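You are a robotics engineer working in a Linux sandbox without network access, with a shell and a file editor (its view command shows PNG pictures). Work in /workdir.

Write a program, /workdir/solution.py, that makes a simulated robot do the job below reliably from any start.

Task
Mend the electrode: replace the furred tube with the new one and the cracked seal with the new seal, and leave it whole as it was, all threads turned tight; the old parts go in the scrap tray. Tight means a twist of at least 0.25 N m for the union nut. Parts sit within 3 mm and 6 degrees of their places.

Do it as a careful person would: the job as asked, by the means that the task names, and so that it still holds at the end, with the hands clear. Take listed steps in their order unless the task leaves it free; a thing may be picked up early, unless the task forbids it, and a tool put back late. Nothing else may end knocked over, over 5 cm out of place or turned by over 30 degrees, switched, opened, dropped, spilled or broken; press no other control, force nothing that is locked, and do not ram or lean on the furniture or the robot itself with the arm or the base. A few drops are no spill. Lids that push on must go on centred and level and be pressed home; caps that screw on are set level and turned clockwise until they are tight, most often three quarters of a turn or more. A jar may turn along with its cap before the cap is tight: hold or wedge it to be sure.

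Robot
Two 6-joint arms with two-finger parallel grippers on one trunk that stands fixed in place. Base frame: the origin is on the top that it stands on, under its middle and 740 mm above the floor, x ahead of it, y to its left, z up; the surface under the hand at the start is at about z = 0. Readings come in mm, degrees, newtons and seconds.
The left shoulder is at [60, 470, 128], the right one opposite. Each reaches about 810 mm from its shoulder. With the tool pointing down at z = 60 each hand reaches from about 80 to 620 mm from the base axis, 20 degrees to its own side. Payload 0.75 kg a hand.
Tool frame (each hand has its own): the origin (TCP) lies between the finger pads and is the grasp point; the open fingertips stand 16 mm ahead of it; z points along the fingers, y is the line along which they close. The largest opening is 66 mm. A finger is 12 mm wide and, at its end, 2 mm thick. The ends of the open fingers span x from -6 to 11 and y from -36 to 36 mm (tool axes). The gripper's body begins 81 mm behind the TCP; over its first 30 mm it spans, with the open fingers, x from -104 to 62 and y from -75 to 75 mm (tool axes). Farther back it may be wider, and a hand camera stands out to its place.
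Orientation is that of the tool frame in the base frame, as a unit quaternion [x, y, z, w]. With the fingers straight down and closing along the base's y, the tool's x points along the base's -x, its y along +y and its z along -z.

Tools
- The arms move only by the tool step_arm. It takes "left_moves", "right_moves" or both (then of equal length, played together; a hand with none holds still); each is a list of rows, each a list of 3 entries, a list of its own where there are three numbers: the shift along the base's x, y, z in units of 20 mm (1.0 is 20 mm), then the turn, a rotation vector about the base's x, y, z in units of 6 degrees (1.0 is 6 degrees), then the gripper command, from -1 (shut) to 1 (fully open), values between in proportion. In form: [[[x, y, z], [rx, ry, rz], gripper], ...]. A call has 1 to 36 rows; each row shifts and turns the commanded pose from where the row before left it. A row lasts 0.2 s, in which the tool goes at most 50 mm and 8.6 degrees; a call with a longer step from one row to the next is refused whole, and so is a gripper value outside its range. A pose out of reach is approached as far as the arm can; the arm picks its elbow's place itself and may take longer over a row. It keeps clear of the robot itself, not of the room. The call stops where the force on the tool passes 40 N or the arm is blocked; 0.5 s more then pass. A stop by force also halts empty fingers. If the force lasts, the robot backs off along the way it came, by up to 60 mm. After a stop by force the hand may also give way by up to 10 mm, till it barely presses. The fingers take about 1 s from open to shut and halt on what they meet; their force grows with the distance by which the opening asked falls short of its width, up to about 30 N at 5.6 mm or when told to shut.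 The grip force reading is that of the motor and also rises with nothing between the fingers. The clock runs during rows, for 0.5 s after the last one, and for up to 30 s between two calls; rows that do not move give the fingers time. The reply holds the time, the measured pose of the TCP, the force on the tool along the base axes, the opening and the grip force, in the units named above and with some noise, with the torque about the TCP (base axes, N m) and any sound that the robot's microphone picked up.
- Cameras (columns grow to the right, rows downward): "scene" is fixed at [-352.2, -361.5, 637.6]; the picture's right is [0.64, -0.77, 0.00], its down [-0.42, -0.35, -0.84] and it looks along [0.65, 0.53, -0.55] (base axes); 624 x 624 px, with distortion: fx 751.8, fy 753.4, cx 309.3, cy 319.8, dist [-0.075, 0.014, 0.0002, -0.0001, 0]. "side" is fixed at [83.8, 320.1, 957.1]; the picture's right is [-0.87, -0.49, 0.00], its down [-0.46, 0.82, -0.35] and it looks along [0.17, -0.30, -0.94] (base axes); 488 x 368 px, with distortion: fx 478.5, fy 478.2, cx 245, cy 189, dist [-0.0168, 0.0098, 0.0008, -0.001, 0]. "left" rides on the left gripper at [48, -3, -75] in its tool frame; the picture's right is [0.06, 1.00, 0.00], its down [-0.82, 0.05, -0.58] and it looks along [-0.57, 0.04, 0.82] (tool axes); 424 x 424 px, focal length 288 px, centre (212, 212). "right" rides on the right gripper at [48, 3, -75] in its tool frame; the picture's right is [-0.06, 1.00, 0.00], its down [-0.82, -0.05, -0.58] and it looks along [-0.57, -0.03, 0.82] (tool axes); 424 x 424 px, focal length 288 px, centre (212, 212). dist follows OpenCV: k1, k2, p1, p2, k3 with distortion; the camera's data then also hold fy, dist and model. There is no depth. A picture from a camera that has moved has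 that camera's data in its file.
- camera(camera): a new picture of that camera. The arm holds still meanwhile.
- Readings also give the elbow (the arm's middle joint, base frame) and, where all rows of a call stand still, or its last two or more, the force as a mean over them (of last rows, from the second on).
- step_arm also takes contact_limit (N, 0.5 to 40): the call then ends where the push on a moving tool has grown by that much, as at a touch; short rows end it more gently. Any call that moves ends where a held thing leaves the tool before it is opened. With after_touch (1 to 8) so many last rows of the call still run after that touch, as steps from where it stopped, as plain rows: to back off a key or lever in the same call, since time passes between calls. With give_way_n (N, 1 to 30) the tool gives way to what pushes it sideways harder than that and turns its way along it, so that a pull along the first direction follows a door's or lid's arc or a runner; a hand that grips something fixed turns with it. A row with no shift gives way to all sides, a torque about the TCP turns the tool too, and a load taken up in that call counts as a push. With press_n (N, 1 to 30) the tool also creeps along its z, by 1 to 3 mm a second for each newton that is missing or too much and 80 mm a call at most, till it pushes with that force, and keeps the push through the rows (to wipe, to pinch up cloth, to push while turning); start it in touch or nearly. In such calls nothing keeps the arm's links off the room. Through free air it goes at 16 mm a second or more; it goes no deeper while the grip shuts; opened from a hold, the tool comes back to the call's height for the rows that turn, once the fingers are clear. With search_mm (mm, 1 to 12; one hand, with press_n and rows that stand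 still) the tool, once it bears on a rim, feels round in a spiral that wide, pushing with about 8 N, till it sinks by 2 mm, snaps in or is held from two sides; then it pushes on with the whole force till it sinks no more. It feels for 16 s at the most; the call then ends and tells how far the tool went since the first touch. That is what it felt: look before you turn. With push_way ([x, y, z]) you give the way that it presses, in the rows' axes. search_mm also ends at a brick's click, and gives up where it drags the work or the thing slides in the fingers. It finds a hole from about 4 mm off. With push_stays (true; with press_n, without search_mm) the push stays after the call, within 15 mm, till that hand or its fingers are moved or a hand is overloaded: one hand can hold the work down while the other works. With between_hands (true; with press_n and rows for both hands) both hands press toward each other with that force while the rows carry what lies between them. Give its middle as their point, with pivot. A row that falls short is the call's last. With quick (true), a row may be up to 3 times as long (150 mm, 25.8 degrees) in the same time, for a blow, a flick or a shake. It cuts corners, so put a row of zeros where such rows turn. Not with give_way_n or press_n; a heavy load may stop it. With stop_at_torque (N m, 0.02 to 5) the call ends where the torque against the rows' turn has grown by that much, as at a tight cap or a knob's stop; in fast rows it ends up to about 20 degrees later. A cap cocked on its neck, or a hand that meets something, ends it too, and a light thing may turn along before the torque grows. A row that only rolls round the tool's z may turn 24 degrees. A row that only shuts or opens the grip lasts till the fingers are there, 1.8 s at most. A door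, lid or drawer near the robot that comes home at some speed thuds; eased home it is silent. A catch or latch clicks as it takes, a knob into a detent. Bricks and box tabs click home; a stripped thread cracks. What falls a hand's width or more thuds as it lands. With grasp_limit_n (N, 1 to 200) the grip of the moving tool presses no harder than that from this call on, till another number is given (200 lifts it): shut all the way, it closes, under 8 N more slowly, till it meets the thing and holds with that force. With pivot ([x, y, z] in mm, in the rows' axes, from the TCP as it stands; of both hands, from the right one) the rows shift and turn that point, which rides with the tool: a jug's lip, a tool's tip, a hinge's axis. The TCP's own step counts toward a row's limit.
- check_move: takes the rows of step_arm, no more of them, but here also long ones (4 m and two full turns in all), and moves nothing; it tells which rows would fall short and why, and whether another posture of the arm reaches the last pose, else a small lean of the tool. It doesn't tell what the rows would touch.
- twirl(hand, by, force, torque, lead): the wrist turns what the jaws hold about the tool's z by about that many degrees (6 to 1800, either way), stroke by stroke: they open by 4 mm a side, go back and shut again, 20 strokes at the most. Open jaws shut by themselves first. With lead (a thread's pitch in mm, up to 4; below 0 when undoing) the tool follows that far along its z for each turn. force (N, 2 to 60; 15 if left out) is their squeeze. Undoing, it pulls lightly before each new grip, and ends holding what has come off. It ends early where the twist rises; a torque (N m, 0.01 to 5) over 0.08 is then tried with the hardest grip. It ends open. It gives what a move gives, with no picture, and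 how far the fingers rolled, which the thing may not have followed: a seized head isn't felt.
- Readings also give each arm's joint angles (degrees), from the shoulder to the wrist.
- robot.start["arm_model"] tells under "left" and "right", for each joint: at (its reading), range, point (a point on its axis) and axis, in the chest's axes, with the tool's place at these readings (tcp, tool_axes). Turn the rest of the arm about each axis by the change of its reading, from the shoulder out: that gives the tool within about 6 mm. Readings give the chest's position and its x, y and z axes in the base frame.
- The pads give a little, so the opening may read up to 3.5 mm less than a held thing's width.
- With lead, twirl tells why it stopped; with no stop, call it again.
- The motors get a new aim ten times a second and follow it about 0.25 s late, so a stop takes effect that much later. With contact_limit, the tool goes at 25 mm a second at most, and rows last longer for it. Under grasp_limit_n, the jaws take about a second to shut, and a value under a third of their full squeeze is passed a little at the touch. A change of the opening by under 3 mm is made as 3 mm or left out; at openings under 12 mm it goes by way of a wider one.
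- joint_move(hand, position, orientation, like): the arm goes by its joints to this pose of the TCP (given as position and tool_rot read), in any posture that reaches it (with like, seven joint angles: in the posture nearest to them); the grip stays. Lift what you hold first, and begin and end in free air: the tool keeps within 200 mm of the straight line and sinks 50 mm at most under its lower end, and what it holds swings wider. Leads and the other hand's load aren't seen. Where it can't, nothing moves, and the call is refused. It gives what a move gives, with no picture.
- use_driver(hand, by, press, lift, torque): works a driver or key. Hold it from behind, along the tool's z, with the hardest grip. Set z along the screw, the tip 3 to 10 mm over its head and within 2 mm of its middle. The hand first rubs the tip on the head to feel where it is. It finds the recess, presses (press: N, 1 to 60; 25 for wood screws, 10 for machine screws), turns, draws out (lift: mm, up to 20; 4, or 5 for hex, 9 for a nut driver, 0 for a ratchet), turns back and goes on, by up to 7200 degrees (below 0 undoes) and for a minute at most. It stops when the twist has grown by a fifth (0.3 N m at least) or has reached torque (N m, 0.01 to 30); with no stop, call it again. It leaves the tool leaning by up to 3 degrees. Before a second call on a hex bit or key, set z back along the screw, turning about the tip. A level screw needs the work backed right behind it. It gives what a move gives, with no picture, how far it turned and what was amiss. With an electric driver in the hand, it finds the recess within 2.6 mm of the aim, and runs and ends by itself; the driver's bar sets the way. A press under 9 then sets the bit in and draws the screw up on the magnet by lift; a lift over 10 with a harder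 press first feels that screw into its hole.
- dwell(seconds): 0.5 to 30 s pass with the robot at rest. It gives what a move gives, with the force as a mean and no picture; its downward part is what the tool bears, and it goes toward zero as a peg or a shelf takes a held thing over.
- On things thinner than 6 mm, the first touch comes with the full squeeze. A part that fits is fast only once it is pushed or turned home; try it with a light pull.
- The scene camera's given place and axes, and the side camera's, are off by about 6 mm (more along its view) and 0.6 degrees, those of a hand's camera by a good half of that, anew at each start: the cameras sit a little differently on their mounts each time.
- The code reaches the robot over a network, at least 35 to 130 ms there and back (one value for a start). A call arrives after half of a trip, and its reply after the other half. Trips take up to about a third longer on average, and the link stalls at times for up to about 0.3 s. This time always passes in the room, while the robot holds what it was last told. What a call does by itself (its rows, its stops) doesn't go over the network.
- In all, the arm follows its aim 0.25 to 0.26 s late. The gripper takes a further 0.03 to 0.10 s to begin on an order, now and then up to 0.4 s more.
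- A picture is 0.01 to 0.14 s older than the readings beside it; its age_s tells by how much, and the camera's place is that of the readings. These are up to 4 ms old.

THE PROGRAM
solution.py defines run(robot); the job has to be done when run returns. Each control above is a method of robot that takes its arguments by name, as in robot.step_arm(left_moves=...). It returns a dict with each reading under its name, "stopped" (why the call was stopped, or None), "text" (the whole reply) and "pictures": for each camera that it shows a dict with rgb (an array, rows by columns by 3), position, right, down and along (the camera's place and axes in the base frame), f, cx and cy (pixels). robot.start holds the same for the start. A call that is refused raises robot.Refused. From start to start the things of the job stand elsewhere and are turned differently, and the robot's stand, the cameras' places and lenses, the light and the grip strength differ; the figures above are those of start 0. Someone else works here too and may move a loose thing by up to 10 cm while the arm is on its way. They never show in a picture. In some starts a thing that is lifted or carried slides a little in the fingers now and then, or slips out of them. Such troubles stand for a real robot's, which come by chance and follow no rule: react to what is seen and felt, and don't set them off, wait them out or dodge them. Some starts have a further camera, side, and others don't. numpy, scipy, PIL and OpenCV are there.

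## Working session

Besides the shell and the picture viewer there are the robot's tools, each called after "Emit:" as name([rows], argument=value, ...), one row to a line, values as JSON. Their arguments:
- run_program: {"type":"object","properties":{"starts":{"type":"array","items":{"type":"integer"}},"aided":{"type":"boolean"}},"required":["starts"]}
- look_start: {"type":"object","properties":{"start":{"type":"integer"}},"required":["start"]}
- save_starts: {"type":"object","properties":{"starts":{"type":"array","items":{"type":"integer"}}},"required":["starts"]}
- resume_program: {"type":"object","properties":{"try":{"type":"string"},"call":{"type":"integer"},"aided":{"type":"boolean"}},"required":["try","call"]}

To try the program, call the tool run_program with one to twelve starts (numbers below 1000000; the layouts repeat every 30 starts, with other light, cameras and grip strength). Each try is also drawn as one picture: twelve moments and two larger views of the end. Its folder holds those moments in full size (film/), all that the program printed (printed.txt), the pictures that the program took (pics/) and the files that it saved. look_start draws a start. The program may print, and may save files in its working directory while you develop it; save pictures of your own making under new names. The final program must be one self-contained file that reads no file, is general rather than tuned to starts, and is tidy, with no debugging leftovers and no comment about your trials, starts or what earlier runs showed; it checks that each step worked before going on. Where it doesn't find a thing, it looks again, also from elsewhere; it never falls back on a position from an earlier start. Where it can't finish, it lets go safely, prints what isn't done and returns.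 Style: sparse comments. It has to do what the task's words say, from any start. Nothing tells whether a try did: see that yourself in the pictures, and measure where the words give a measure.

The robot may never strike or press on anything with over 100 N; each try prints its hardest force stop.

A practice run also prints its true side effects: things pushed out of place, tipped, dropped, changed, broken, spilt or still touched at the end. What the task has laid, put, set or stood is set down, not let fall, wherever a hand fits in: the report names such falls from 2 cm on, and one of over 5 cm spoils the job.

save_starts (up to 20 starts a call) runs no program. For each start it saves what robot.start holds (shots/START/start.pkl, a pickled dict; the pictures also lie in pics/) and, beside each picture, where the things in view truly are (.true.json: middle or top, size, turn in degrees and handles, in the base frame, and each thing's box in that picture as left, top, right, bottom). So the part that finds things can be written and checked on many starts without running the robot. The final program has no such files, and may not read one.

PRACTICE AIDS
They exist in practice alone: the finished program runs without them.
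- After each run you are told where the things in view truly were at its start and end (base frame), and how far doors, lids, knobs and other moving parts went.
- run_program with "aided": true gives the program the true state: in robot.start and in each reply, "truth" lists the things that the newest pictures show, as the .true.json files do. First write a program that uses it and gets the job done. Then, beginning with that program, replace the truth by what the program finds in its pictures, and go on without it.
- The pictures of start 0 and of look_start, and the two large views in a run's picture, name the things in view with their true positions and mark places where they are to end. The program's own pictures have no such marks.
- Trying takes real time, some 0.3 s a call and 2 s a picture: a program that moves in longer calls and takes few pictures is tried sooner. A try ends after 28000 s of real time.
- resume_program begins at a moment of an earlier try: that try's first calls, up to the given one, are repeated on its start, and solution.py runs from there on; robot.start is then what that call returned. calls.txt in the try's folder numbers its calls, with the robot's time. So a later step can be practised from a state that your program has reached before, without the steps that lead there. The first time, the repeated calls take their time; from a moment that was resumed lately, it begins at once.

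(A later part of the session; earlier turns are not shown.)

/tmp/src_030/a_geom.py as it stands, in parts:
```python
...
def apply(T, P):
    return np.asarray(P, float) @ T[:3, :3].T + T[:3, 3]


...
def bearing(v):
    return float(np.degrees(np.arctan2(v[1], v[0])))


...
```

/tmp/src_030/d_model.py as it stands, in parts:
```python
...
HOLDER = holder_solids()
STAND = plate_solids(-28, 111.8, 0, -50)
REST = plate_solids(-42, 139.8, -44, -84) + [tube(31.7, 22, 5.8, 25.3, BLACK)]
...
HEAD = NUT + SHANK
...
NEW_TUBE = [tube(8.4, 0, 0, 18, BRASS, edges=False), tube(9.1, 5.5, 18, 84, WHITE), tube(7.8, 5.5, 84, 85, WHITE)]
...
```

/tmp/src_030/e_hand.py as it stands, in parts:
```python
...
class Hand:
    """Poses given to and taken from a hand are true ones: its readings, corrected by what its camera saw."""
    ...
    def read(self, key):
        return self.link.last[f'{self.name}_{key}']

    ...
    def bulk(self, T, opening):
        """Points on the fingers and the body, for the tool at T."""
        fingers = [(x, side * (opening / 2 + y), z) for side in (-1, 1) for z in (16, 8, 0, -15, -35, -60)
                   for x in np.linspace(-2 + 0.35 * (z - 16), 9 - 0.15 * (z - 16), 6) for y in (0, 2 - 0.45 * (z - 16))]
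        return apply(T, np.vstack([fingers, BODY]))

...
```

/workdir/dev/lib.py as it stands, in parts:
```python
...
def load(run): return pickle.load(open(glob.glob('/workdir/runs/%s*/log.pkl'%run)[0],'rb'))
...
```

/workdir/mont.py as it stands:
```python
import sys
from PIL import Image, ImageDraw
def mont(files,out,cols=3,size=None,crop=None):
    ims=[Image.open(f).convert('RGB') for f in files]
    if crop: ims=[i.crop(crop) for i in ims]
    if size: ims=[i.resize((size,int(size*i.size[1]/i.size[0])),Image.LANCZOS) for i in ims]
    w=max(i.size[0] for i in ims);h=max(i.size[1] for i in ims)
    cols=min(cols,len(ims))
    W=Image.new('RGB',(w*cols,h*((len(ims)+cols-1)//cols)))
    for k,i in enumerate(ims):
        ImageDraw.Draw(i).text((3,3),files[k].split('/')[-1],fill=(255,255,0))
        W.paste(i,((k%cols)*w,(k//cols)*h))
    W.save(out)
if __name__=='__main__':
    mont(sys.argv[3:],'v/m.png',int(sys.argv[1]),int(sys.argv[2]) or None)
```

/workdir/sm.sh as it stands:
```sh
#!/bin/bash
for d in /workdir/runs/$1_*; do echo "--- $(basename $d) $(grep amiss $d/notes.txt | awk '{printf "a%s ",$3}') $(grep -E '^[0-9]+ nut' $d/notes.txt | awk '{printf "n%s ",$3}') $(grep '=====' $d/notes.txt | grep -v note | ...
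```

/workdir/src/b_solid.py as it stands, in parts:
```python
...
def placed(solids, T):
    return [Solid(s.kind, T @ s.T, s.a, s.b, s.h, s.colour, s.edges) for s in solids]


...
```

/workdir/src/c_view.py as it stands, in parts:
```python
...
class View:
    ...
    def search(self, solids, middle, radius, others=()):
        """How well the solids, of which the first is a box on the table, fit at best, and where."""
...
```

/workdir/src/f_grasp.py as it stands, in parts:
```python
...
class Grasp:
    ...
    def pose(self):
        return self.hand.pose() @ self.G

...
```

Emit:
run_program(starts=[134,135,138,140,143,144,145,146,147,148,149,150], aided=true)

```text
start 134: the program ran to its end; ended at 473 s after 344 calls; force stops 0; side effects: none; picture: runs/032_start134/film.png
truly, at the start (base frame, mm): new tube middle [240.0, -162.0, 49.0], turned -90.0 degrees; new seal middle [242.0, -209.0, 17.0], turned -93.0 degrees; electrode shank middle [260.0, 0.0, 113.0], turned -90.0 degrees; spatter guard middle [260.0, 0.0, 122.0], turned -90.0 degrees; union nut middle [260.0, 0.0, 91.0], turned -90.0 degrees; electrode tip middle [260.0, 0.0, 162.0], turned -90.0 degrees; scrap tray top [370.0, -200.0, 4.0], turned -90.0 degrees; electrode holder middle [260.0, 0.0, 43.0], turned -90.0 degrees; scrap tray middle [370.0, -200.0, 13.0], turned -90.0 degrees; leaflet middle [593.0, -52.0, 133.0], turned -105.0 degrees
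truly, at the end (base frame, mm): new tube middle [260.0, 0.0, 83.0], turned -83.0 degrees; new seal middle [260.0, 0.0, 85.0], turned -66.0 degrees; electrode shank middle [260.0, 0.0, 113.0], turned -90.0 degrees; spatter guard middle [260.0, 0.0, 121.0], turned -136.0 degrees; union nut middle [260.0, 0.0, 90.0], turned -134.0 degrees; electrode tip middle [260.0, 0.0, 162.0], turned -90.0 degrees; furred tube middle [355.0, -199.0, 9.0], turned -19.0 degrees; cracked seal middle [392.0, -207.0, 7.0], turned -117.0 degrees; scrap tray top [371.0, -198.0, 4.0], turned -90.0 degrees; scrap tray middle [371.0, -198.0, 13.0], turned -90.0 degrees; electrode holder middle [260.0, 0.0, 43.0], turned -89.0 degrees
The electrode is mended.

start 135: the program ran to its end; ended at 476 s after 363 calls; force stops 0; side effects: none; picture: runs/032_start135/film.png
truly, at the start (base frame, mm): new tube middle [240.0, -62.0, 49.0], turned -90.0 degrees; new seal middle [240.0, -112.0, 17.0], turned -90.0 degrees; electrode shank middle [260.0, 100.0, 113.0], turned -90.0 degrees; spatter guard middle [260.0, 100.0, 122.0], turned -90.0 degrees; union nut middle [260.0, 100.0, 91.0], turned -90.0 degrees; electrode tip middle [260.0, 100.0, 162.0], turned -90.0 degrees; scrap tray top [370.0, -100.0, 4.0], turned -90.0 degrees; electrode holder middle [260.0, 100.0, 43.0], turned -90.0 degrees; scrap tray middle [370.0, -100.0, 13.0], turned -90.0 degrees; leaflet middle [504.0, 216.0, 133.0], turned -96.0 degrees
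truly, at the end (base frame, mm): new tube middle [260.0, 100.0, 83.0], turned -78.0 degrees; new seal middle [260.0, 100.0, 85.0], turned -52.0 degrees; electrode shank middle [260.0, 100.0, 113.0], turned -88.0 degrees; spatter guard middle [260.0, 100.0, 121.0], turned -132.0 degrees; union nut middle [260.0, 100.0, 90.0], turned -132.0 degrees; electrode tip middle [260.0, 100.0, 162.0], turned -88.0 degrees; furred tube middle [370.0, -95.0, 9.0], turned -158.0 degrees; cracked seal middle [399.0, -59.0, 7.0], turned -87.0 degrees; scrap tray top [373.0, -100.0, 4.0], turned -90.0 degrees; electrode holder middle [260.0, 100.0, 43.0], turned -89.0 degrees; leaflet middle [509.0, 216.0, 133.0], turned -94.0 degrees; scrap tray middle [373.0, -100.0, 13.0], turned -90.0 degrees
The electrode is mended.

start 138: the program ran to its end; ended at 458 s after 337 calls; force stops 0; side effects: none; picture: runs/032_start138/film.png
truly, at the start (base frame, mm): new tube middle [240.0, -162.0, 49.0], turned -90.0 degrees; new seal middle [240.0, -212.0, 17.0], turned -90.0 degrees; electrode shank middle [260.0, 0.0, 113.0], turned -90.0 degrees; spatter guard middle [260.0, 0.0, 122.0], turned -90.0 degrees; union nut middle [260.0, 0.0, 91.0], turned -90.0 degrees; electrode tip middle [260.0, 0.0, 162.0], turned -90.0 degrees; scrap tray top [370.0, -200.0, 4.0], turned -90.0 degrees; scrap tray middle [370.0, -200.0, 13.0], turned -90.0 degrees; electrode holder middle [260.0, 0.0, 43.0], turned -90.0 degrees; leaflet middle [606.0, 8.0, 133.0], turned -79.0 degrees
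truly, at the end (base frame, mm): new tube middle [260.0, 0.0, 83.0], turned -82.0 degrees; new seal middle [261.0, 0.0, 85.0], turned -83.0 degrees; electrode shank middle [261.0, 0.0, 113.0], turned -89.0 degrees; spatter guard middle [260.0, 0.0, 121.0], turned -135.0 degrees; union nut middle [260.0, 0.0, 90.0], turned -135.0 degrees; electrode tip middle [261.0, 0.0, 162.0], turned -89.0 degrees; furred tube middle [352.0, -198.0, 8.0], turned -22.0 degrees; cracked seal middle [387.0, -190.0, 7.0], turned -115.0 degrees; scrap tray top [373.0, -197.0, 4.0], turned -90.0 degrees; scrap tray middle [373.0, -197.0, 13.0], turned -90.0 degrees; electrode holder middle [260.0, 0.0, 43.0], turned -90.0 degrees
The electrode is mended.

start 140: the program ran to its end; ended at 363 s after 271 calls; force stops 0; side effects: none; picture: runs/032_start140/film.png
truly, at the start (base frame, mm): new tube middle [140.0, -12.0, 49.0], turned -90.0 degrees; new seal middle [140.0, -62.0, 17.0], turned -90.0 degrees; electrode shank middle [160.0, 150.0, 113.0], turned -90.0 degrees; spatter guard middle [160.0, 150.0, 122.0], turned -90.0 degrees; union nut middle [160.0, 150.0, 91.0], turned -90.0 degrees; electrode tip middle [160.0, 150.0, 162.0], turned -90.0 degrees; scrap tray top [270.0, -50.0, 4.0], turned -90.0 degrees; electrode holder middle [160.0, 150.0, 43.0], turned -90.0 degrees; leaflet middle [502.0, 93.0, 133.0], turned -101.0 degrees
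truly, at the end (base frame, mm): new tube middle [159.0, 150.0, 83.0], turned -88.0 degrees; new seal middle [123.0, -74.0, 13.0], turned -123.0 degrees; electrode shank middle [250.0, 381.0, 53.0], turned -45.0 degrees; spatter guard middle [250.0, 381.0, 62.0], turned 103.0 degrees; union nut middle [251.0, 381.0, 31.0], turned 108.0 degrees; electrode tip middle [250.0, 381.0, 102.0], turned -45.0 degrees; furred tube middle [270.0, -67.0, 9.0], turned -178.0 degrees; cracked seal middle [280.0, -63.0, 13.0], turned -80.0 degrees; scrap tray top [274.0, -58.0, 4.0], turned -90.0 degrees; electrode holder middle [160.0, 150.0, 43.0], turned -90.0 degrees; leaflet middle [502.0, 93.0, 133.0], turned -101.0 degrees; scrap tray middle [274.0, -58.0, 13.0], turned -90.0 degrees
Stopped: the new seal is not in the fingers. Not done: fitting the new seal, putting the head back, tightening the union nut, taking the hands clear.

start 143: the program ran to its end; ended at 486 s after 359 calls; force stops 0; side effects: none; picture: runs/032_start143/film.png
truly, at the start (base frame, mm): new tube middle [140.0, -112.0, 49.0], turned -90.0 degrees; new seal middle [140.0, -162.0, 17.0], turned -90.0 degrees; electrode shank middle [160.0, 50.0, 113.0], turned -90.0 degrees; spatter guard middle [160.0, 50.0, 122.0], turned -90.0 degrees; union nut middle [160.0, 50.0, 91.0], turned -90.0 degrees; electrode tip middle [160.0, 50.0, 162.0], turned -90.0 degrees; scrap tray top [270.0, -150.0, 4.0], turned -90.0 degrees; leaflet middle [391.0, 204.0, 133.0], turned -100.0 degrees; electrode holder middle [160.0, 50.0, 43.0], turned -90.0 degrees; scrap tray middle [270.0, -150.0, 13.0], turned -90.0 degrees
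truly, at the end (base frame, mm): new tube middle [160.0, 50.0, 83.0], turned -88.0 degrees; new seal middle [160.0, 50.0, 85.0], turned -107.0 degrees; electrode shank middle [160.0, 50.0, 113.0], turned -89.0 degrees; spatter guard middle [160.0, 50.0, 121.0], turned -143.0 degrees; union nut middle [160.0, 50.0, 90.0], turned -141.0 degrees; electrode tip middle [160.0, 50.0, 162.0], turned -89.0 degrees; furred tube middle [261.0, -162.0, 9.0], turned -21.0 degrees; cracked seal middle [300.0, -181.0, 7.0], turned -119.0 degrees; scrap tray top [277.0, -147.0, 4.0], turned -90.0 degrees; leaflet middle [391.0, 204.0, 133.0], turned -100.0 degrees; scrap tray middle [277.0, -147.0, 13.0], turned -90.0 degrees; electrode holder middle [160.0, 50.0, 43.0], turned -90.0 degrees
The electrode is mended.

start 144: the program ran to its end; ended at 492 s after 364 calls; force stops 0; side effects: none; picture: runs/032_start144/film.png
truly, at the start (base frame, mm): new tube middle [140.0, -162.0, 49.0], turned -90.0 degrees; new seal middle [140.0, -212.0, 17.0], turned -90.0 degrees; electrode shank middle [160.0, 0.0, 113.0], turned -90.0 degrees; spatter guard middle [160.0, 0.0, 122.0], turned -90.0 degrees; union nut middle [160.0, 0.0, 91.0], turned -90.0 degrees; electrode tip middle [160.0, 0.0, 162.0], turned -90.0 degrees; scrap tray top [152.0, -301.0, 4.0], turned 180.0 degrees; scrap tray middle [152.0, -301.0, 13.0], turned 180.0 degrees
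truly, at the end (base frame, mm): new tube middle [160.0, 0.0, 83.0], turned -89.0 degrees; new seal middle [160.0, 1.0, 85.0], turned -87.0 degrees; electrode shank middle [160.0, 0.0, 113.0], turned -91.0 degrees; spatter guard middle [160.0, 1.0, 121.0], turned -142.0 degrees; union nut middle [160.0, 0.0, 90.0], turned -140.0 degrees; electrode tip middle [160.0, 0.0, 162.0], turned -91.0 degrees; furred tube middle [142.0, -281.0, 9.0], turned -102.0 degrees; cracked seal middle [188.0, -315.0, 7.0], turned -119.0 degrees; scrap tray top [155.0, -301.0, 4.0], turned 180.0 degrees; scrap tray middle [155.0, -301.0, 13.0], turned 180.0 degrees; leaflet middle [494.0, 56.0, 133.0], turned -88.0 degrees; electrode holder middle [160.0, 0.0, 43.0], turned -91.0 degrees
The electrode is mended.

start 145: the program ran to its end; ended at 457 s after 351 calls; force stops 0; side effects: none; picture: runs/032_start145/film.png
truly, at the start (base frame, mm): new tube middle [140.0, -112.0, 49.0], turned -90.0 degrees; new seal middle [140.0, -162.0, 17.0], turned -90.0 degrees; electrode shank middle [160.0, 50.0, 113.0], turned -90.0 degrees; spatter guard middle [160.0, 50.0, 122.0], turned -90.0 degrees; union nut middle [160.0, 50.0, 91.0], turned -90.0 degrees; electrode tip middle [160.0, 50.0, 162.0], turned -90.0 degrees; scrap tray top [270.0, -150.0, 4.0], turned -90.0 degrees; leaflet middle [427.0, 207.0, 133.0], turned -78.0 degrees; electrode holder middle [160.0, 50.0, 43.0], turned -90.0 degrees; scrap tray middle [270.0, -150.0, 13.0], turned -90.0 degrees
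truly, at the end (base frame, mm): new tube middle [160.0, 50.0, 83.0], turned -86.0 degrees; new seal middle [160.0, 50.0, 85.0], turned -103.0 degrees; electrode shank middle [160.0, 50.0, 113.0], turned -88.0 degrees; spatter guard middle [160.0, 50.0, 121.0], turned -140.0 degrees; union nut middle [160.0, 50.0, 90.0], turned -140.0 degrees; electrode tip middle [160.0, 50.0, 162.0], turned -88.0 degrees; furred tube middle [261.0, -157.0, 9.0], turned -20.0 degrees; cracked seal middle [296.0, -180.0, 7.0], turned -117.0 degrees; scrap tray top [274.0, -141.0, 4.0], turned -90.0 degrees; leaflet middle [427.0, 207.0, 133.0], turned -78.0 degrees; scrap tray middle [274.0, -141.0, 13.0], turned -90.0 degrees; electrode holder middle [160.0, 50.0, 43.0], turned -91.0 degrees
The electrode is mended.

start 146: the program ran to its end; ended at 518 s after 404 calls; force stops 0; side effects: none; picture: runs/032_start146/film.png
truly, at the start (base frame, mm): new tube middle [190.0, -62.0, 49.0], turned -90.0 degrees; new seal middle [190.0, -112.0, 17.0], turned -90.0 degrees; electrode shank middle [210.0, 100.0, 113.0], turned -90.0 degrees; spatter guard middle [210.0, 100.0, 122.0], turned -90.0 degrees; union nut middle [210.0, 100.0, 91.0], turned -90.0 degrees; electrode tip middle [210.0, 100.0, 162.0], turned -90.0 degrees; scrap tray top [320.0, -100.0, 4.0], turned -90.0 degrees; electrode holder middle [210.0, 100.0, 43.0], turned -90.0 degrees; scrap tray middle [320.0, -100.0, 13.0], turned -90.0 degrees; leaflet middle [560.0, 16.0, 133.0], turned -84.0 degrees
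truly, at the end (base frame, mm): new tube middle [210.0, 100.0, 83.0], turned -83.0 degrees; new seal middle [210.0, 100.0, 85.0], turned -60.0 degrees; electrode shank middle [210.0, 100.0, 113.0], turned -91.0 degrees; spatter guard middle [209.0, 100.0, 121.0], turned -136.0 degrees; union nut middle [210.0, 100.0, 90.0], turned -135.0 degrees; electrode tip middle [210.0, 100.0, 162.0], turned -91.0 degrees; furred tube middle [299.0, -102.0, 8.0], turned -21.0 degrees; cracked seal middle [334.0, -95.0, 7.0], turned -110.0 degrees; scrap tray top [321.0, -98.0, 4.0], turned -90.0 degrees; electrode holder middle [210.0, 100.0, 43.0], turned -91.0 degrees; scrap tray middle [321.0, -98.0, 13.0], turned -90.0 degrees
The electrode is mended.

start 147: the program ran to its end; ended at 516 s after 374 calls; force stops 0; side effects: none; picture: runs/032_start147/film.png
truly, at the start (base frame, mm): new tube middle [190.0, -62.0, 49.0], turned -90.0 degrees; new seal middle [190.0, -112.0, 17.0], turned -90.0 degrees; electrode shank middle [210.0, 100.0, 113.0], turned -90.0 degrees; spatter guard middle [210.0, 100.0, 122.0], turned -90.0 degrees; union nut middle [210.0, 100.0, 91.0], turned -90.0 degrees; electrode tip middle [210.0, 100.0, 162.0], turned -90.0 degrees; scrap tray top [320.0, -100.0, 4.0], turned -90.0 degrees; electrode holder middle [210.0, 100.0, 43.0], turned -90.0 degrees; leaflet middle [512.0, 257.0, 133.0], turned -78.0 degrees; scrap tray middle [320.0, -100.0, 13.0], turned -90.0 degrees
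truly, at the end (base frame, mm): new seal middle [210.0, 100.0, 85.0], turned -40.0 degrees; electrode shank middle [210.0, 100.0, 113.0], turned -90.0 degrees; spatter guard middle [210.0, 100.0, 121.0], turned -135.0 degrees; union nut middle [210.0, 100.0, 90.0], turned -134.0 degrees; electrode tip middle [210.0, 100.0, 162.0], turned -90.0 degrees; furred tube middle [303.0, -94.0, 9.0], turned 164.0 degrees; cracked seal middle [336.0, -96.0, 7.0], turned -114.0 degrees; scrap tray top [324.0, -92.0, 4.0], turned -90.0 degrees; leaflet middle [512.0, 257.0, 133.0], turned -78.0 degrees; electrode holder middle [210.0, 100.0, 43.0], turned -91.0 degrees; scrap tray middle [324.0, -92.0, 13.0], turned -90.0 degrees
The electrode is mended.

start 148: the program ran to its end; ended at 464 s after 390 calls; force stops 0; side effects: none; picture: runs/032_start148/film.png
truly, at the start (base frame, mm): new tube middle [240.0, -112.0, 49.0], turned -90.0 degrees; new seal middle [240.0, -162.0, 17.0], turned -90.0 degrees; electrode shank middle [260.0, 50.0, 113.0], turned -90.0 degrees; spatter guard middle [260.0, 50.0, 122.0], turned -90.0 degrees; union nut middle [260.0, 50.0, 91.0], turned -90.0 degrees; electrode tip middle [260.0, 50.0, 162.0], turned -90.0 degrees; scrap tray top [370.0, -150.0, 4.0], turned -90.0 degrees; electrode holder middle [260.0, 50.0, 43.0], turned -90.0 degrees; scrap tray middle [370.0, -150.0, 13.0], turned -90.0 degrees; leaflet middle [517.0, 192.0, 133.0], turned -83.0 degrees
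truly, at the end (base frame, mm): new tube middle [260.0, 50.0, 83.0], turned -83.0 degrees; new seal middle [298.0, -234.0, 3.0], turned -74.0 degrees; electrode shank middle [350.0, 282.0, 53.0], turned -56.0 degrees; spatter guard middle [350.0, 281.0, 62.0], turned 96.0 degrees; union nut middle [350.0, 282.0, 31.0], turned 96.0 degrees; electrode tip middle [350.0, 282.0, 102.0], turned -56.0 degrees; furred tube middle [358.0, -157.0, 9.0], turned 156.0 degrees; cracked seal middle [387.0, -163.0, 7.0], turned -116.0 degrees; scrap tray top [375.0, -143.0, 4.0], turned -91.0 degrees; leaflet middle [517.0, 192.0, 133.0], turned -83.0 degrees; scrap tray middle [375.0, -143.0, 13.0], turned -91.0 degrees; electrode holder middle [260.0, 50.0, 43.0], turned -89.0 degrees
Stopped: the hand does not come to the new seal. Not done: fitting the new seal, putting the head back, tightening the union nut, taking the hands clear.

start 149: the program ran to its end; ended at 450 s after 342 calls; force stops 0; side effects: none; picture: runs/032_start149/film.png
truly, at the start (base frame, mm): new tube middle [190.0, -112.0, 49.0], turned -90.0 degrees; new seal middle [187.0, -161.0, 17.0], turned -87.0 degrees; electrode shank middle [210.0, 50.0, 113.0], turned -90.0 degrees; spatter guard middle [210.0, 50.0, 122.0], turned -90.0 degrees; union nut middle [210.0, 50.0, 91.0], turned -90.0 degrees; electrode tip middle [210.0, 50.0, 162.0], turned -90.0 degrees; scrap tray top [320.0, -150.0, 4.0], turned -90.0 degrees; electrode holder middle [210.0, 50.0, 43.0], turned -90.0 degrees; leaflet middle [481.0, 160.0, 133.0], turned -93.0 degrees; scrap tray middle [320.0, -150.0, 13.0], turned -90.0 degrees
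truly, at the end (base frame, mm): new tube middle [210.0, 50.0, 83.0], turned -90.0 degrees; new seal middle [210.0, 50.0, 85.0], turned -65.0 degrees; electrode shank middle [210.0, 50.0, 113.0], turned -88.0 degrees; spatter guard middle [210.0, 49.0, 121.0], turned -131.0 degrees; union nut middle [210.0, 50.0, 90.0], turned -130.0 degrees; electrode tip middle [210.0, 50.0, 162.0], turned -88.0 degrees; furred tube middle [309.0, -155.0, 9.0], turned -23.0 degrees; cracked seal middle [343.0, -168.0, 7.0], turned -122.0 degrees; scrap tray top [325.0, -146.0, 4.0], turned -90.0 degrees; leaflet middle [481.0, 160.0, 133.0], turned -93.0 degrees; scrap tray middle [325.0, -146.0, 13.0], turned -90.0 degrees; electrode holder middle [210.0, 50.0, 43.0], turned -90.0 degrees
The electrode is mended.

start 150: the program ran to its end; ended at 475 s after 348 calls; force stops 0; side effects: none; picture: runs/032_start150/film.png
truly, at the start (base frame, mm): new tube middle [190.0, -62.0, 49.0], turned -90.0 degrees; new seal middle [190.0, -112.0, 17.0], turned -90.0 degrees; electrode shank middle [210.0, 100.0, 113.0], turned -90.0 degrees; spatter guard middle [210.0, 100.0, 122.0], turned -90.0 degrees; union nut middle [210.0, 100.0, 91.0], turned -90.0 degrees; electrode tip middle [210.0, 100.0, 162.0], turned -90.0 degrees; scrap tray top [320.0, -100.0, 4.0], turned -90.0 degrees; electrode holder middle [210.0, 100.0, 43.0], turned -90.0 degrees; leaflet middle [540.0, 79.0, 133.0], turned -103.0 degrees; scrap tray middle [320.0, -100.0, 13.0], turned -90.0 degrees
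truly, at the end (base frame, mm): new tube middle [210.0, 100.0, 83.0], turned -82.0 degrees; new seal middle [210.0, 100.0, 85.0], turned -64.0 degrees; electrode shank middle [210.0, 100.0, 113.0], turned -89.0 degrees; spatter guard middle [211.0, 100.0, 121.0], turned -131.0 degrees; union nut middle [210.0, 100.0, 90.0], turned -131.0 degrees; electrode tip middle [210.0, 100.0, 162.0], turned -89.0 degrees; furred tube middle [295.0, -101.0, 9.0], turned 162.0 degrees; cracked seal middle [327.0, -103.0, 7.0], turned -87.0 degrees; scrap tray top [317.0, -98.0, 4.0], turned -91.0 degrees; electrode holder middle [210.0, 100.0, 43.0], turned -90.0 degrees; scrap tray middle [317.0, -98.0, 13.0], turned -91.0 degrees; leaflet middle [540.0, 79.0, 133.0], turned -103.0 degrees
The electrode is mended.
```

```bash
cd /workdir && ./sm.sh 032 '' 120 | grep -v -E 'MOVED|RETRY the new seal is not where'; for s in 140; do echo "--- $s"; awk '/===== fit_seal/{p=1} p' runs/032_start$s/notes.txt | grep -v -E '^[0-9]+ (nip|held|lower)' | sed 's/tube\[[^]]*\] t[0-9]* //; s/ nut\[.*//; s/ shank\[.*//' | cut -c1-170 | head -50; done
```

```text
--- 032_start134 a0.84  n6.94 n7.25 n6.95 n0.38  stand_back
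--- 032_start135 a0.78  n6.78 n7.25 n7.05 n-0.03  stand_back
--- 032_start138 a0.46  n6.97 n6.61 n6.83 n-0.19  stand_back
--- 032_start140  n6.91 n6.34  fit_seal
217 STOP step_arm stopped in row 2 (left hand): the held thing left the tool; the commanded pose is now the measured one
217 RETRY stopped in row 2 (left hand): the held thing left the tool; the commanded pose is now the measured one tube[15
232 RETRY the new seal is not in the fingers tube[159, 150, 83] t0 seal[123, -74, 13] t20 shank[250, 381, 53] t0 guard[2
247 RETRY the new seal is not in the fingers tube[159, 150, 83] t0 seal[123, -74, 13] t20 shank[250, 381, 53] t0 guard[2
265 RETRY the new seal is not in the fingers tube[159, 150, 83] t0 seal[123, -74, 13] t20 shank[250, 381, 53] t0 guard[2
--- 032_start143 a0.63  n6.9 n6.64 n6.77 n-0.27  stand_back
--- 032_start144 a0.87  n7.04 n6.78 n6.88 n-0.17  stand_back
--- 032_start145 a0.54  n6.66 n6.41 n6.85 n-0.15  stand_back
--- 032_start146 a0.43  n6.97 n6.8 n6.96 n-0.06  stand_back
257 RETRY the hand does not come to the new seal tube[210, 100, 83] t0 seal[112, 11, 3] t0 shank[301, 332, 53] t0 guard[
--- 032_start147 a0.44  n7.07 n6.59 n6.76 n-0.17  stand_back
--- 032_start148  n6.66 n6.72  fit_seal
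84 SEARCH [1.49, -1.91, 5.73] ['the left tool went since the first touch: [-3.4, 0.0, -19.1]', 'stopped in row 3 (left h
266 RETRY the hand does not come to the new seal tube[260, 50, 83] t0 seal[298, -235, 3] t0 shank[350, 282, 53] t0 guard
326 RETRY the hand does not come to the new seal tube[260, 50, 83] t0 seal[297, -234, 3] t0 shank[350, 282, 53] t0 guard
383 RETRY the hand does not come to the new seal tube[260, 50, 83] t0 seal[298, -234, 3] t0 shank[350, 282, 53] t0 guard
--- 032_start149 a1.29  n6.95 n6.62 n6.86 n0.03  stand_back
--- 032_start150 a0.72  n6.92 n6.9 n7.22 n-0.15  stand_back
289 SEARCH [-1.54, 2.19, 67.15] ['the left tool went since the first touch: [-1.8, 2.2, -17.8]', 'stopped in row 3 (left
--- 140
207 ===== fit_seal 275.4
210 sight stand g 0.67 70.66 [-22.62, -5.55, -7.08, 5.07, -5.45, -8.23]  seal[140, -62, 17] t0
210 spot new seal 0.83 111.0 [-8.45, -48.95, 15.81] 0.39 seal[140, -62, 17] t0
210 spot new seal 0.85 113.0 [-8.44, -50.03, 14.01] 1.33 seal[140, -62, 17] t0
210 rests [-8.45, -49.9, 14.25] 1.33
210 heading 0 0 78.52 8
212 sight stand g 0.13 5.75 [-22.62, -5.55, -7.08, 5.07, -5.45, -8.23]  seal[140, -62, 17] t0
216 took new seal 31.0 6.5 [-0.86, 0.52, -1.3, -0.06, -0.07, 0.22] seal[132, -71, 15] t22
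217 STOP step_arm stopped in row 2 (left hand): the held thing left the tool; the commanded pose is now the measured one
217 RETRY stopped in row 2 (left hand): the held thing left the tool; the commanded pose is now the measured one seal[129, -76, 15] t8
226 sight stand 2 0.65 97.19 [-20.13, -5.65, -9.2, 4.28, -4.57, -7.81]  seal[123, -74, 13] t20
226 spot new seal 0.8 105.0 [-25.31, -58.84, 10.94] 19.15 seal[123, -74, 13] t20
226 spot new seal 0.79 103.0 [-25.44, -59.69, 9.5] 20.86 seal[123, -74, 13] t20
226 rests [-25.46, -59.84, 9.25] 20.86
226 heading -30 0 75.0 8
228 sight stand g 0.13 10.29 [-20.13, -5.65, -9.2, 4.28, -4.57, -7.81]  seal[123, -74, 13] t20
232 took new seal 0.0 21.9 [-0.34, 0.87, 0.26, 0.73, 0.17, 0.3] seal[123, -74, 13] t20
232 RETRY the new seal is not in the fingers seal[123, -74, 13] t20
241 sight stand 2 0.7 104.63 [-18.49, -5.24, -9.43, 3.95, -4.5, -7.42]  seal[123, -74, 13] t20
241 spot new seal 0.82 108.0 [-25.27, -58.05, 12.54] 18.04 seal[123, -74, 13] t20
241 spot new seal 0.82 108.0 [-25.45, -59.84, 9.51] 18.79 seal[123, -74, 13] t20
241 rests [-25.43, -59.71, 9.75] 18.79
241 heading 0 0 80.0 8
243 sight stand g 0.19 17.12 [-18.49, -5.24, -9.43, 3.95, -4.5, -7.42]  seal[123, -74, 13] t20
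247 took new seal 0.0 4.9 [-0.1, 1.68, -0.93, 0.07, -0.0, -0.75] seal[123, -74, 13] t20
247 RETRY the new seal is not in the fingers seal[123, -74, 13] t20
256 sight stand 2 0.66 96.4 [-18.78, -4.73, -9.35, 3.93, -4.64, -7.05]  seal[123, -74, 13] t20
256 spot new seal 0.84 111.0 [-25.34, -58.6, 11.6] 19.08 seal[123, -74, 13] t20
256 spot new seal 0.82 108.0 [-25.42, -59.76, 9.52] 19.93 seal[123, -74, 13] t20
256 rests [-25.42, -59.76, 9.5] 19.93
256 heading -15 0 77.5 8
258 sight stand g 0.15 13.82 [-18.78, -4.73, -9.35, 3.93, -4.64, -7.05]  seal[123, -74, 13] t20
265 took new seal 0.0 5.4 [0.92, -0.87, 1.15, -0.56, 0.28, -0.49] seal[123, -74, 13] t20
265 RETRY the new seal is not in the fingers seal[123, -74, 13] t20
```

```bash
cd /workdir && for s in 148; do echo "--- $s"; awk '/DISPLACED/{p=1} p' runs/032_start$s/notes.txt | grep -v -E '^[0-9]+ (nip|held|lower)' | sed 's/tube\[[^]]*\] t[0-9]* //; s/ nut\[.*//; s/ shank\[.*//' | cut -c1-170 | head -30; done; python - <<'EOF'
import pickle,numpy as np
L=pickle.load(open('/workdir/runs/032_start135/log.pkl','rb'))
last=None
for i,(n,kw,r) in enumerate(L):
    for t in r.get('truth',[]):
        if t['name']=='leaflet' and 'centre' in t:
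            if last is None or np.abs(np.subtract(last[1],t['centre'])).max()>0.5: print(i,'prev seen at',last and last[0],t)
            last=(i,t['centre'])
EOF
grep ===== runs/032_start135/notes.txt
```

```text
--- 148
202 DISPLACED [294.28, -220.21, 0.0] seal[296, -232, 3] t0
206 sight stand 2 0.85 147.52 [-3.17, 13.95, 2.66, 4.26, 1.79, -0.64]  seal[296, -232, 3] t0
206 spot new seal 0.58 14.0 [55.4, -116.98, 13.31] 1.41 seal[296, -232, 3] t0
210 hunt 0.94 [300.33, -232.1, 0.0] seal[296, -232, 3] t0
210 RETRY the new seal is not where it was seal[296, -232, 3] t0
215 sight stand 2 0.95 254.0 [3.67, 18.99, 6.11, 3.54, 1.05, -0.54]  seal[296, -232, 3] t0
215 spot new seal 0.99 132.0 [63.95, -117.34, 2.37] 1.87 seal[296, -232, 3] t0
215 spot new seal 0.99 132.0 [64.92, -116.56, 0.01] 3.31 seal[296, -232, 3] t0
215 rests [64.92, -116.56, 0.0] 0.0
215 heading 0 1 72.16 18
217 sight stand g 0.67 65.0 [4.65, 17.64, 4.99, 3.49, 1.06, -0.56]  seal[296, -232, 3] t0
217 spot new seal 0.91 119.0 [62.29, -117.87, 3.02] 0.25 seal[296, -232, 3] t0
217 spot new seal 0.78 104.0 [63.44, -116.71, 0.03] 3.39 seal[296, -232, 3] t0
217 rests [63.45, -116.7, 0.0] 0.0
217 heading 0 1 72.16 18
219 sight stand g 0.51 15.4 [3.67, 18.99, 6.11, 3.54, 1.05, -0.54]  seal[296, -232, 3] t0
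232 took new seal 34.4 5.2 [-1.56, -0.88, -2.8, -0.32, 0.32, 0.33] seal[298, -235, 3] t0
265 took new seal 34.2 6.8 [-1.16, -1.11, -2.81, -0.85, 0.83, -0.79] seal[298, -235, 3] t0
266 RETRY the hand does not come to the new seal seal[298, -235, 3] t0
275 sight stand 2 0.98 261.72 [4.91, 18.08, 5.48, 3.62, 1.32, -0.19]  seal[298, -235, 3] t0
275 spot new seal 0.98 131.0 [66.77, -119.34, 1.21] 0.83 seal[298, -235, 3] t0
275 spot new seal 0.98 131.0 [67.34, -118.93, 0.0] 1.51 seal[298, -235, 3] t0
275 rests [67.34, -118.93, 0.0] 0.0
275 heading 0 1 72.16 18
277 sight stand g 0.74 69.05 [4.93, 17.97, 4.69, 3.59, 1.32, -0.22]  seal[298, -235, 3] t0
277 spot new seal 0.94 124.0 [65.04, -120.06, 2.75] 0.33 seal[298, -235, 3] t0
277 spot new seal 0.85 110.0 [66.05, -119.01, 0.03] 2.86 seal[298, -235, 3] t0
277 rests [66.07, -119.0, 0.0] 0.0
277 heading 0 1 72.16 18
279 sight stand g 0.72 20.8 [4.91, 18.08, 5.48, 3.62, 1.32, -0.19]  seal[298, -235, 3] t0
0 prev seen at None {'name': 'leaflet', 'centre': [504.0, 216.0, 133.0], 'size': [420.0, 193.0, 265.0], 'yaw': -96.0, 'tilt': 0, 'foot_top_z': [0.0, 265.0]}
142 prev seen at 141 {'name': 'leaflet', 'centre': [509.0, 216.0, 133.0], 'size': [420.0, 193.0, 265.0], 'yaw': -94.0, 'tilt': 0, 'foot_top_z': [0.0, 265.0]}
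0 ===== survey 0.0
11 ===== undo_nut 14.3
58 ===== park_head 99.6
91 ===== scrap_tube 136.8
123 ===== scrap_seal 178.6
149 ===== fit_tube 210.0
194 ===== fit_seal 258.9
262 ===== return_head 344.9
303 ===== tighten_nut 390.7
360 ===== stand_back 471.6
```

```bash
cd /workdir && ls runs/032_start135/ | grep -v fit_ ; ls runs/032_start135/film; python mont.py 2 700 $(ls runs/032_start140/fit_0210_* | head -1) $(ls runs/032_start140/fit_0210_* | tail -1) $(ls runs/032_start140/fit_0212_* | tail -1) $(ls runs/032_start135/film/* | sed -n 6p)
```

```text
calls.txt
film
film.png
log.pkl
notes.txt
pics
printed.txt
solution.py
00_0s.png
01_25s.png
02_47s.png
03_77s.png
04_102s.png
05_127s.png
06_160s.png
07_201s.png
08_249s.png
09_323s.png
10_399s.png
11_476s.png
```

View /workdir/v/m.png

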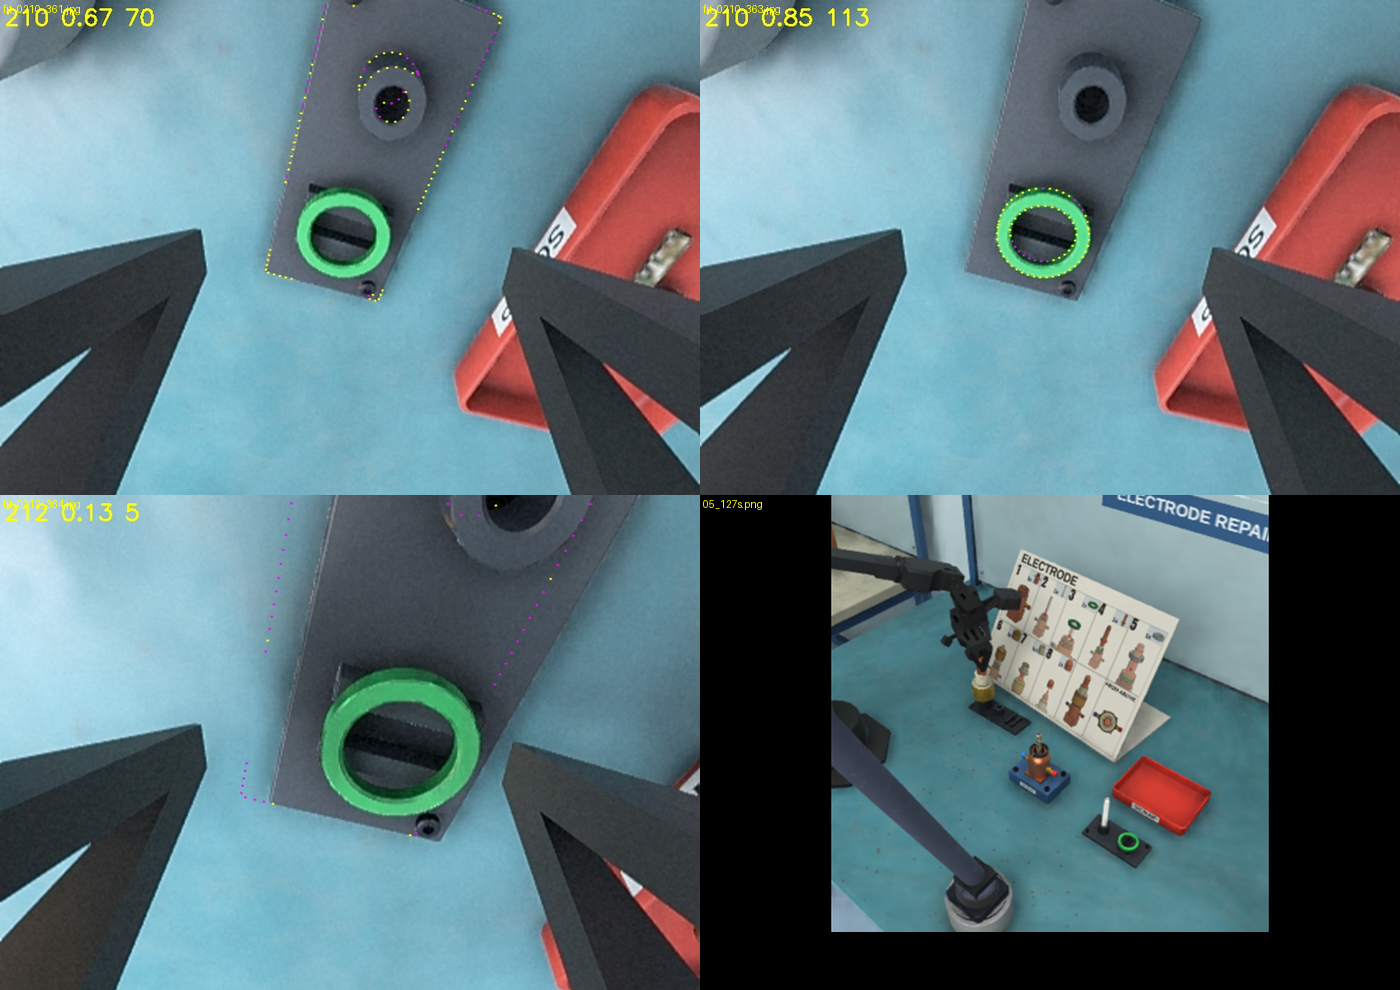

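```bash
cd /workdir && cat > dev/t_leaf.py <<'EOF'
import sys,pickle,glob,json
src=''.join(open(f).read() for f in sorted(glob.glob('/workdir/src/[a-h]_*.py')))
exec(src)
def note(*a): pass
u,v=np.meshgrid(np.linspace(-210,210,43),np.linspace(0,1,30))
for d in sorted(sum((glob.glob('/workdir/runs/%s_*'%n) for n in sys.argv[1:]),[])):
    L=pickle.load(open(d+'/log.pkl','rb'))
    steps=[(int(l.split()[0]),l.split()[2]) for l in open(d+'/notes.txt') if '=====' in l and 'note' not in l]
    lf=[t for n,kw,r in L for t in r.get('truth',[]) if t['name']=='leaflet' and 'centre' in t]
    if not lf: continue
    c=np.array(lf[0]['centre']); T=pose((c[0],c[1],0),(0,0,lf[0]['yaw']+90))
    face=apply(T,np.c_[(-96.5+134*v).ravel(),u.ravel(),(265*v).ravel()])
    from scipy.spatial import cKDTree
    tree=cKDTree(face); best={}
    for i,(n,kw,r) in enumerate(L):
        for h in ('left','right'):
            if h+'_position' in r:
                P=pose(r[h+'_position'],Rot.from_quat(r[h+'_tool_rot']).as_rotvec(degrees=True))
                dist=tree.query(Hand.bulk(None,P,r[h+'_grip_width']))[0].min()
                st=[s for k,s in steps if k<i or k==0][-1]
                if dist<best.get(st,(1e9,))[0]: best[st]=(dist,i,h)
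    mv=np.abs(np.array([t['centre'] for t in lf])-c).max()
    yaws=[]
    for name,kw,r in L[:9]:
        if name=='camera' and kw['camera']=='scene':
            V=View(r['pictures']['scene'])
            for m in (HOLDER+placed(HEAD,pose((0,0,66))),STAND+placed(NEW_TUBE,pose((0,0,5.8))),REST):
                q,W=V.search(m,(280,0),480); yaws.append('%.2f:%.1f'%(q,(bearing(W[:3,0])+90)%180-90))
    print(d[-7:],'moved',mv,' '.join('%s %d@%d%s'%(s[:7],b[0],b[1],b[2][0]) for s,b in sorted(best.items(),key=lambda x:x[1][0])[:3]),*yaws,flush=True)
    del L
EOF
timeout 560 python dev/t_leaf.py 030 031 032
```

```text
tart110 moved 0.0 scrap_s 40@147l scrap_t 75@117l fit_tub 195@163l 0.87:-0.4 0.82:-0.5 0.67:-0.2
tart122 moved 0.0 scrap_t 4@106l scrap_s 55@131l park_he 73@80l 0.85:-0.1 0.85:0.1 0.88:0.6
tart123 moved 0.0 scrap_s 43@144r scrap_t 95@115r return_ 135@226l 0.88:0.2 0.84:0.1 0.90:0.2
tart124 moved 0.0 scrap_s 13@138r scrap_t 81@112r return_ 129@220l 0.87:-0.3 0.86:-0.2 0.72:0.0
tart125 moved 0.0 scrap_t 34@113l scrap_s 56@147l return_ 127@244l 0.85:0.0 0.76:-0.3 0.36:38.4
tart126 moved 0.0 scrap_t 106@109l scrap_s 117@135l survey 149@0l 0.81:0.1 0.81:-0.1 0.68:-0.2
tart127 moved 0.0 scrap_s 109@150r scrap_t 119@125r park_he 123@96l 0.36:-0.8 0.83:-0.5 0.33:-7.1
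tart128 moved 0.0 return_ 34@237l park_he 35@83l survey 64@10l 0.76:0.8 0.82:0.8 0.86:0.6
tart129 moved 0.0 scrap_t 42@113l scrap_s 121@142l park_he 148@85l 0.78:-0.2 0.53:-0.4 0.94:-0.2
tart130 moved 0.0 scrap_s 2@136l scrap_t 13@114l return_ 29@228l 0.66:-0.3 0.84:-0.6 0.25:-85.6
tart131 moved 0.0 scrap_s 23@139r park_he 63@86l return_ 66@227l 0.79:0.3 0.85:0.3 0.35:65.4
tart132 moved 0.0 scrap_s 82@145r scrap_t 115@113r return_ 155@222l 0.81:-0.2 0.80:-0.2 0.91:-0.2
tart133 moved 0.0 return_ 16@260l park_he 19@89l survey 39@10l 0.89:-0.3 0.87:-0.2 0.79:-0.0
tart134 moved 0.0 scrap_s 2@151r scrap_t 70@123r fit_sea 139@207r 0.86:-0.5 0.87:-0.7 0.94:-0.8
tart135 moved 0.0 scrap_t 18@114l scrap_s 32@137l return_ 50@291l 0.88:-0.2 0.85:-0.2 0.92:-0.3
tart136 moved 0.0 return_ 45@274l park_he 47@92l survey 66@10l 0.87:0.8 0.79:0.7 0.96:0.4
tart137 moved 0.0 scrap_t 98@114l scrap_s 122@143l park_he 139@90l 0.79:0.3 0.86:0.1 0.86:-0.1
tart138 moved 0.0 park_he 75@99l scrap_s 91@158r scrap_t 96@105l 0.82:-0.7 0.81:-1.0 0.91:-1.0
tart139 moved 0.0 return_ 29@248l park_he 32@86l scrap_s 40@136l 0.76:0.3 0.86:-0.0 0.89:0.3
tart140 moved 0.0 scrap_s 46@157l scrap_t 73@130l fit_tub 195@176l 0.78:1.2 0.82:1.0 0.42:-31.4
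tart141 moved 0.0 return_ 80@269l park_he 82@91l scrap_s 91@146r 0.75:-0.2 0.83:-0.3 0.89:-0.3
tart142 moved 0.0 scrap_t 4@111l return_ 99@255l tighten 101@338l 0.68:0.4 0.86:0.6 0.74:0.6
tart134 moved 0.0 scrap_s 2@143r scrap_t 70@118r fit_sea 128@202r 0.85:-0.5 0.87:-0.7 0.95:-0.8
tart135 moved 5.0 scrap_s 4@142l scrap_t 17@115l park_he 48@85l 0.88:-0.2 0.85:-0.2 0.92:-0.3
tart138 moved 0.0 scrap_s 85@140r park_he 98@86l return_ 101@258l 0.82:-0.7 0.80:-1.0 0.91:-1.0
tart140 moved 0.0 scrap_s 41@153l scrap_t 74@129l fit_tub 191@170l 0.78:1.2 0.82:0.9 0.42:-31.4
tart143 moved 0.0 return_ 48@270l park_he 52@88l scrap_s 62@148r 0.87:-0.1 0.89:-0.2 0.92:-0.3
tart144 moved 0.0 park_he 123@86l return_ 126@273l survey 141@10l 0.87:-0.1 0.83:-0.1 0.95:-0.1
tart145 moved 0.0 return_ 47@262l park_he 48@92l survey 69@10l 0.83:0.0 0.86:0.1 0.93:0.1
tart146 moved 0.0 scrap_s 89@136r scrap_t 152@112r park_he 161@82l 0.83:0.4 0.82:0.5 0.24:-89.6
tart147 moved 0.0 return_ 83@279l park_he 85@88l survey 105@10l 0.88:0.7 0.70:0.4 0.91:0.5
tart148 moved 0.0 park_he 37@84l survey 59@10l scrap_t 68@90l 0.79:-0.1 0.87:0.1 0.93:-0.0
tart149 moved 0.0 scrap_s 63@140r return_ 68@246l park_he 70@85l 0.87:0.7 0.87:0.8 0.82:0.8
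tart150 moved 0.0 scrap_s 27@140l scrap_t 84@114r fit_sea 158@194l 0.87:-0.6 0.87:-0.7 0.80:-0.8
```

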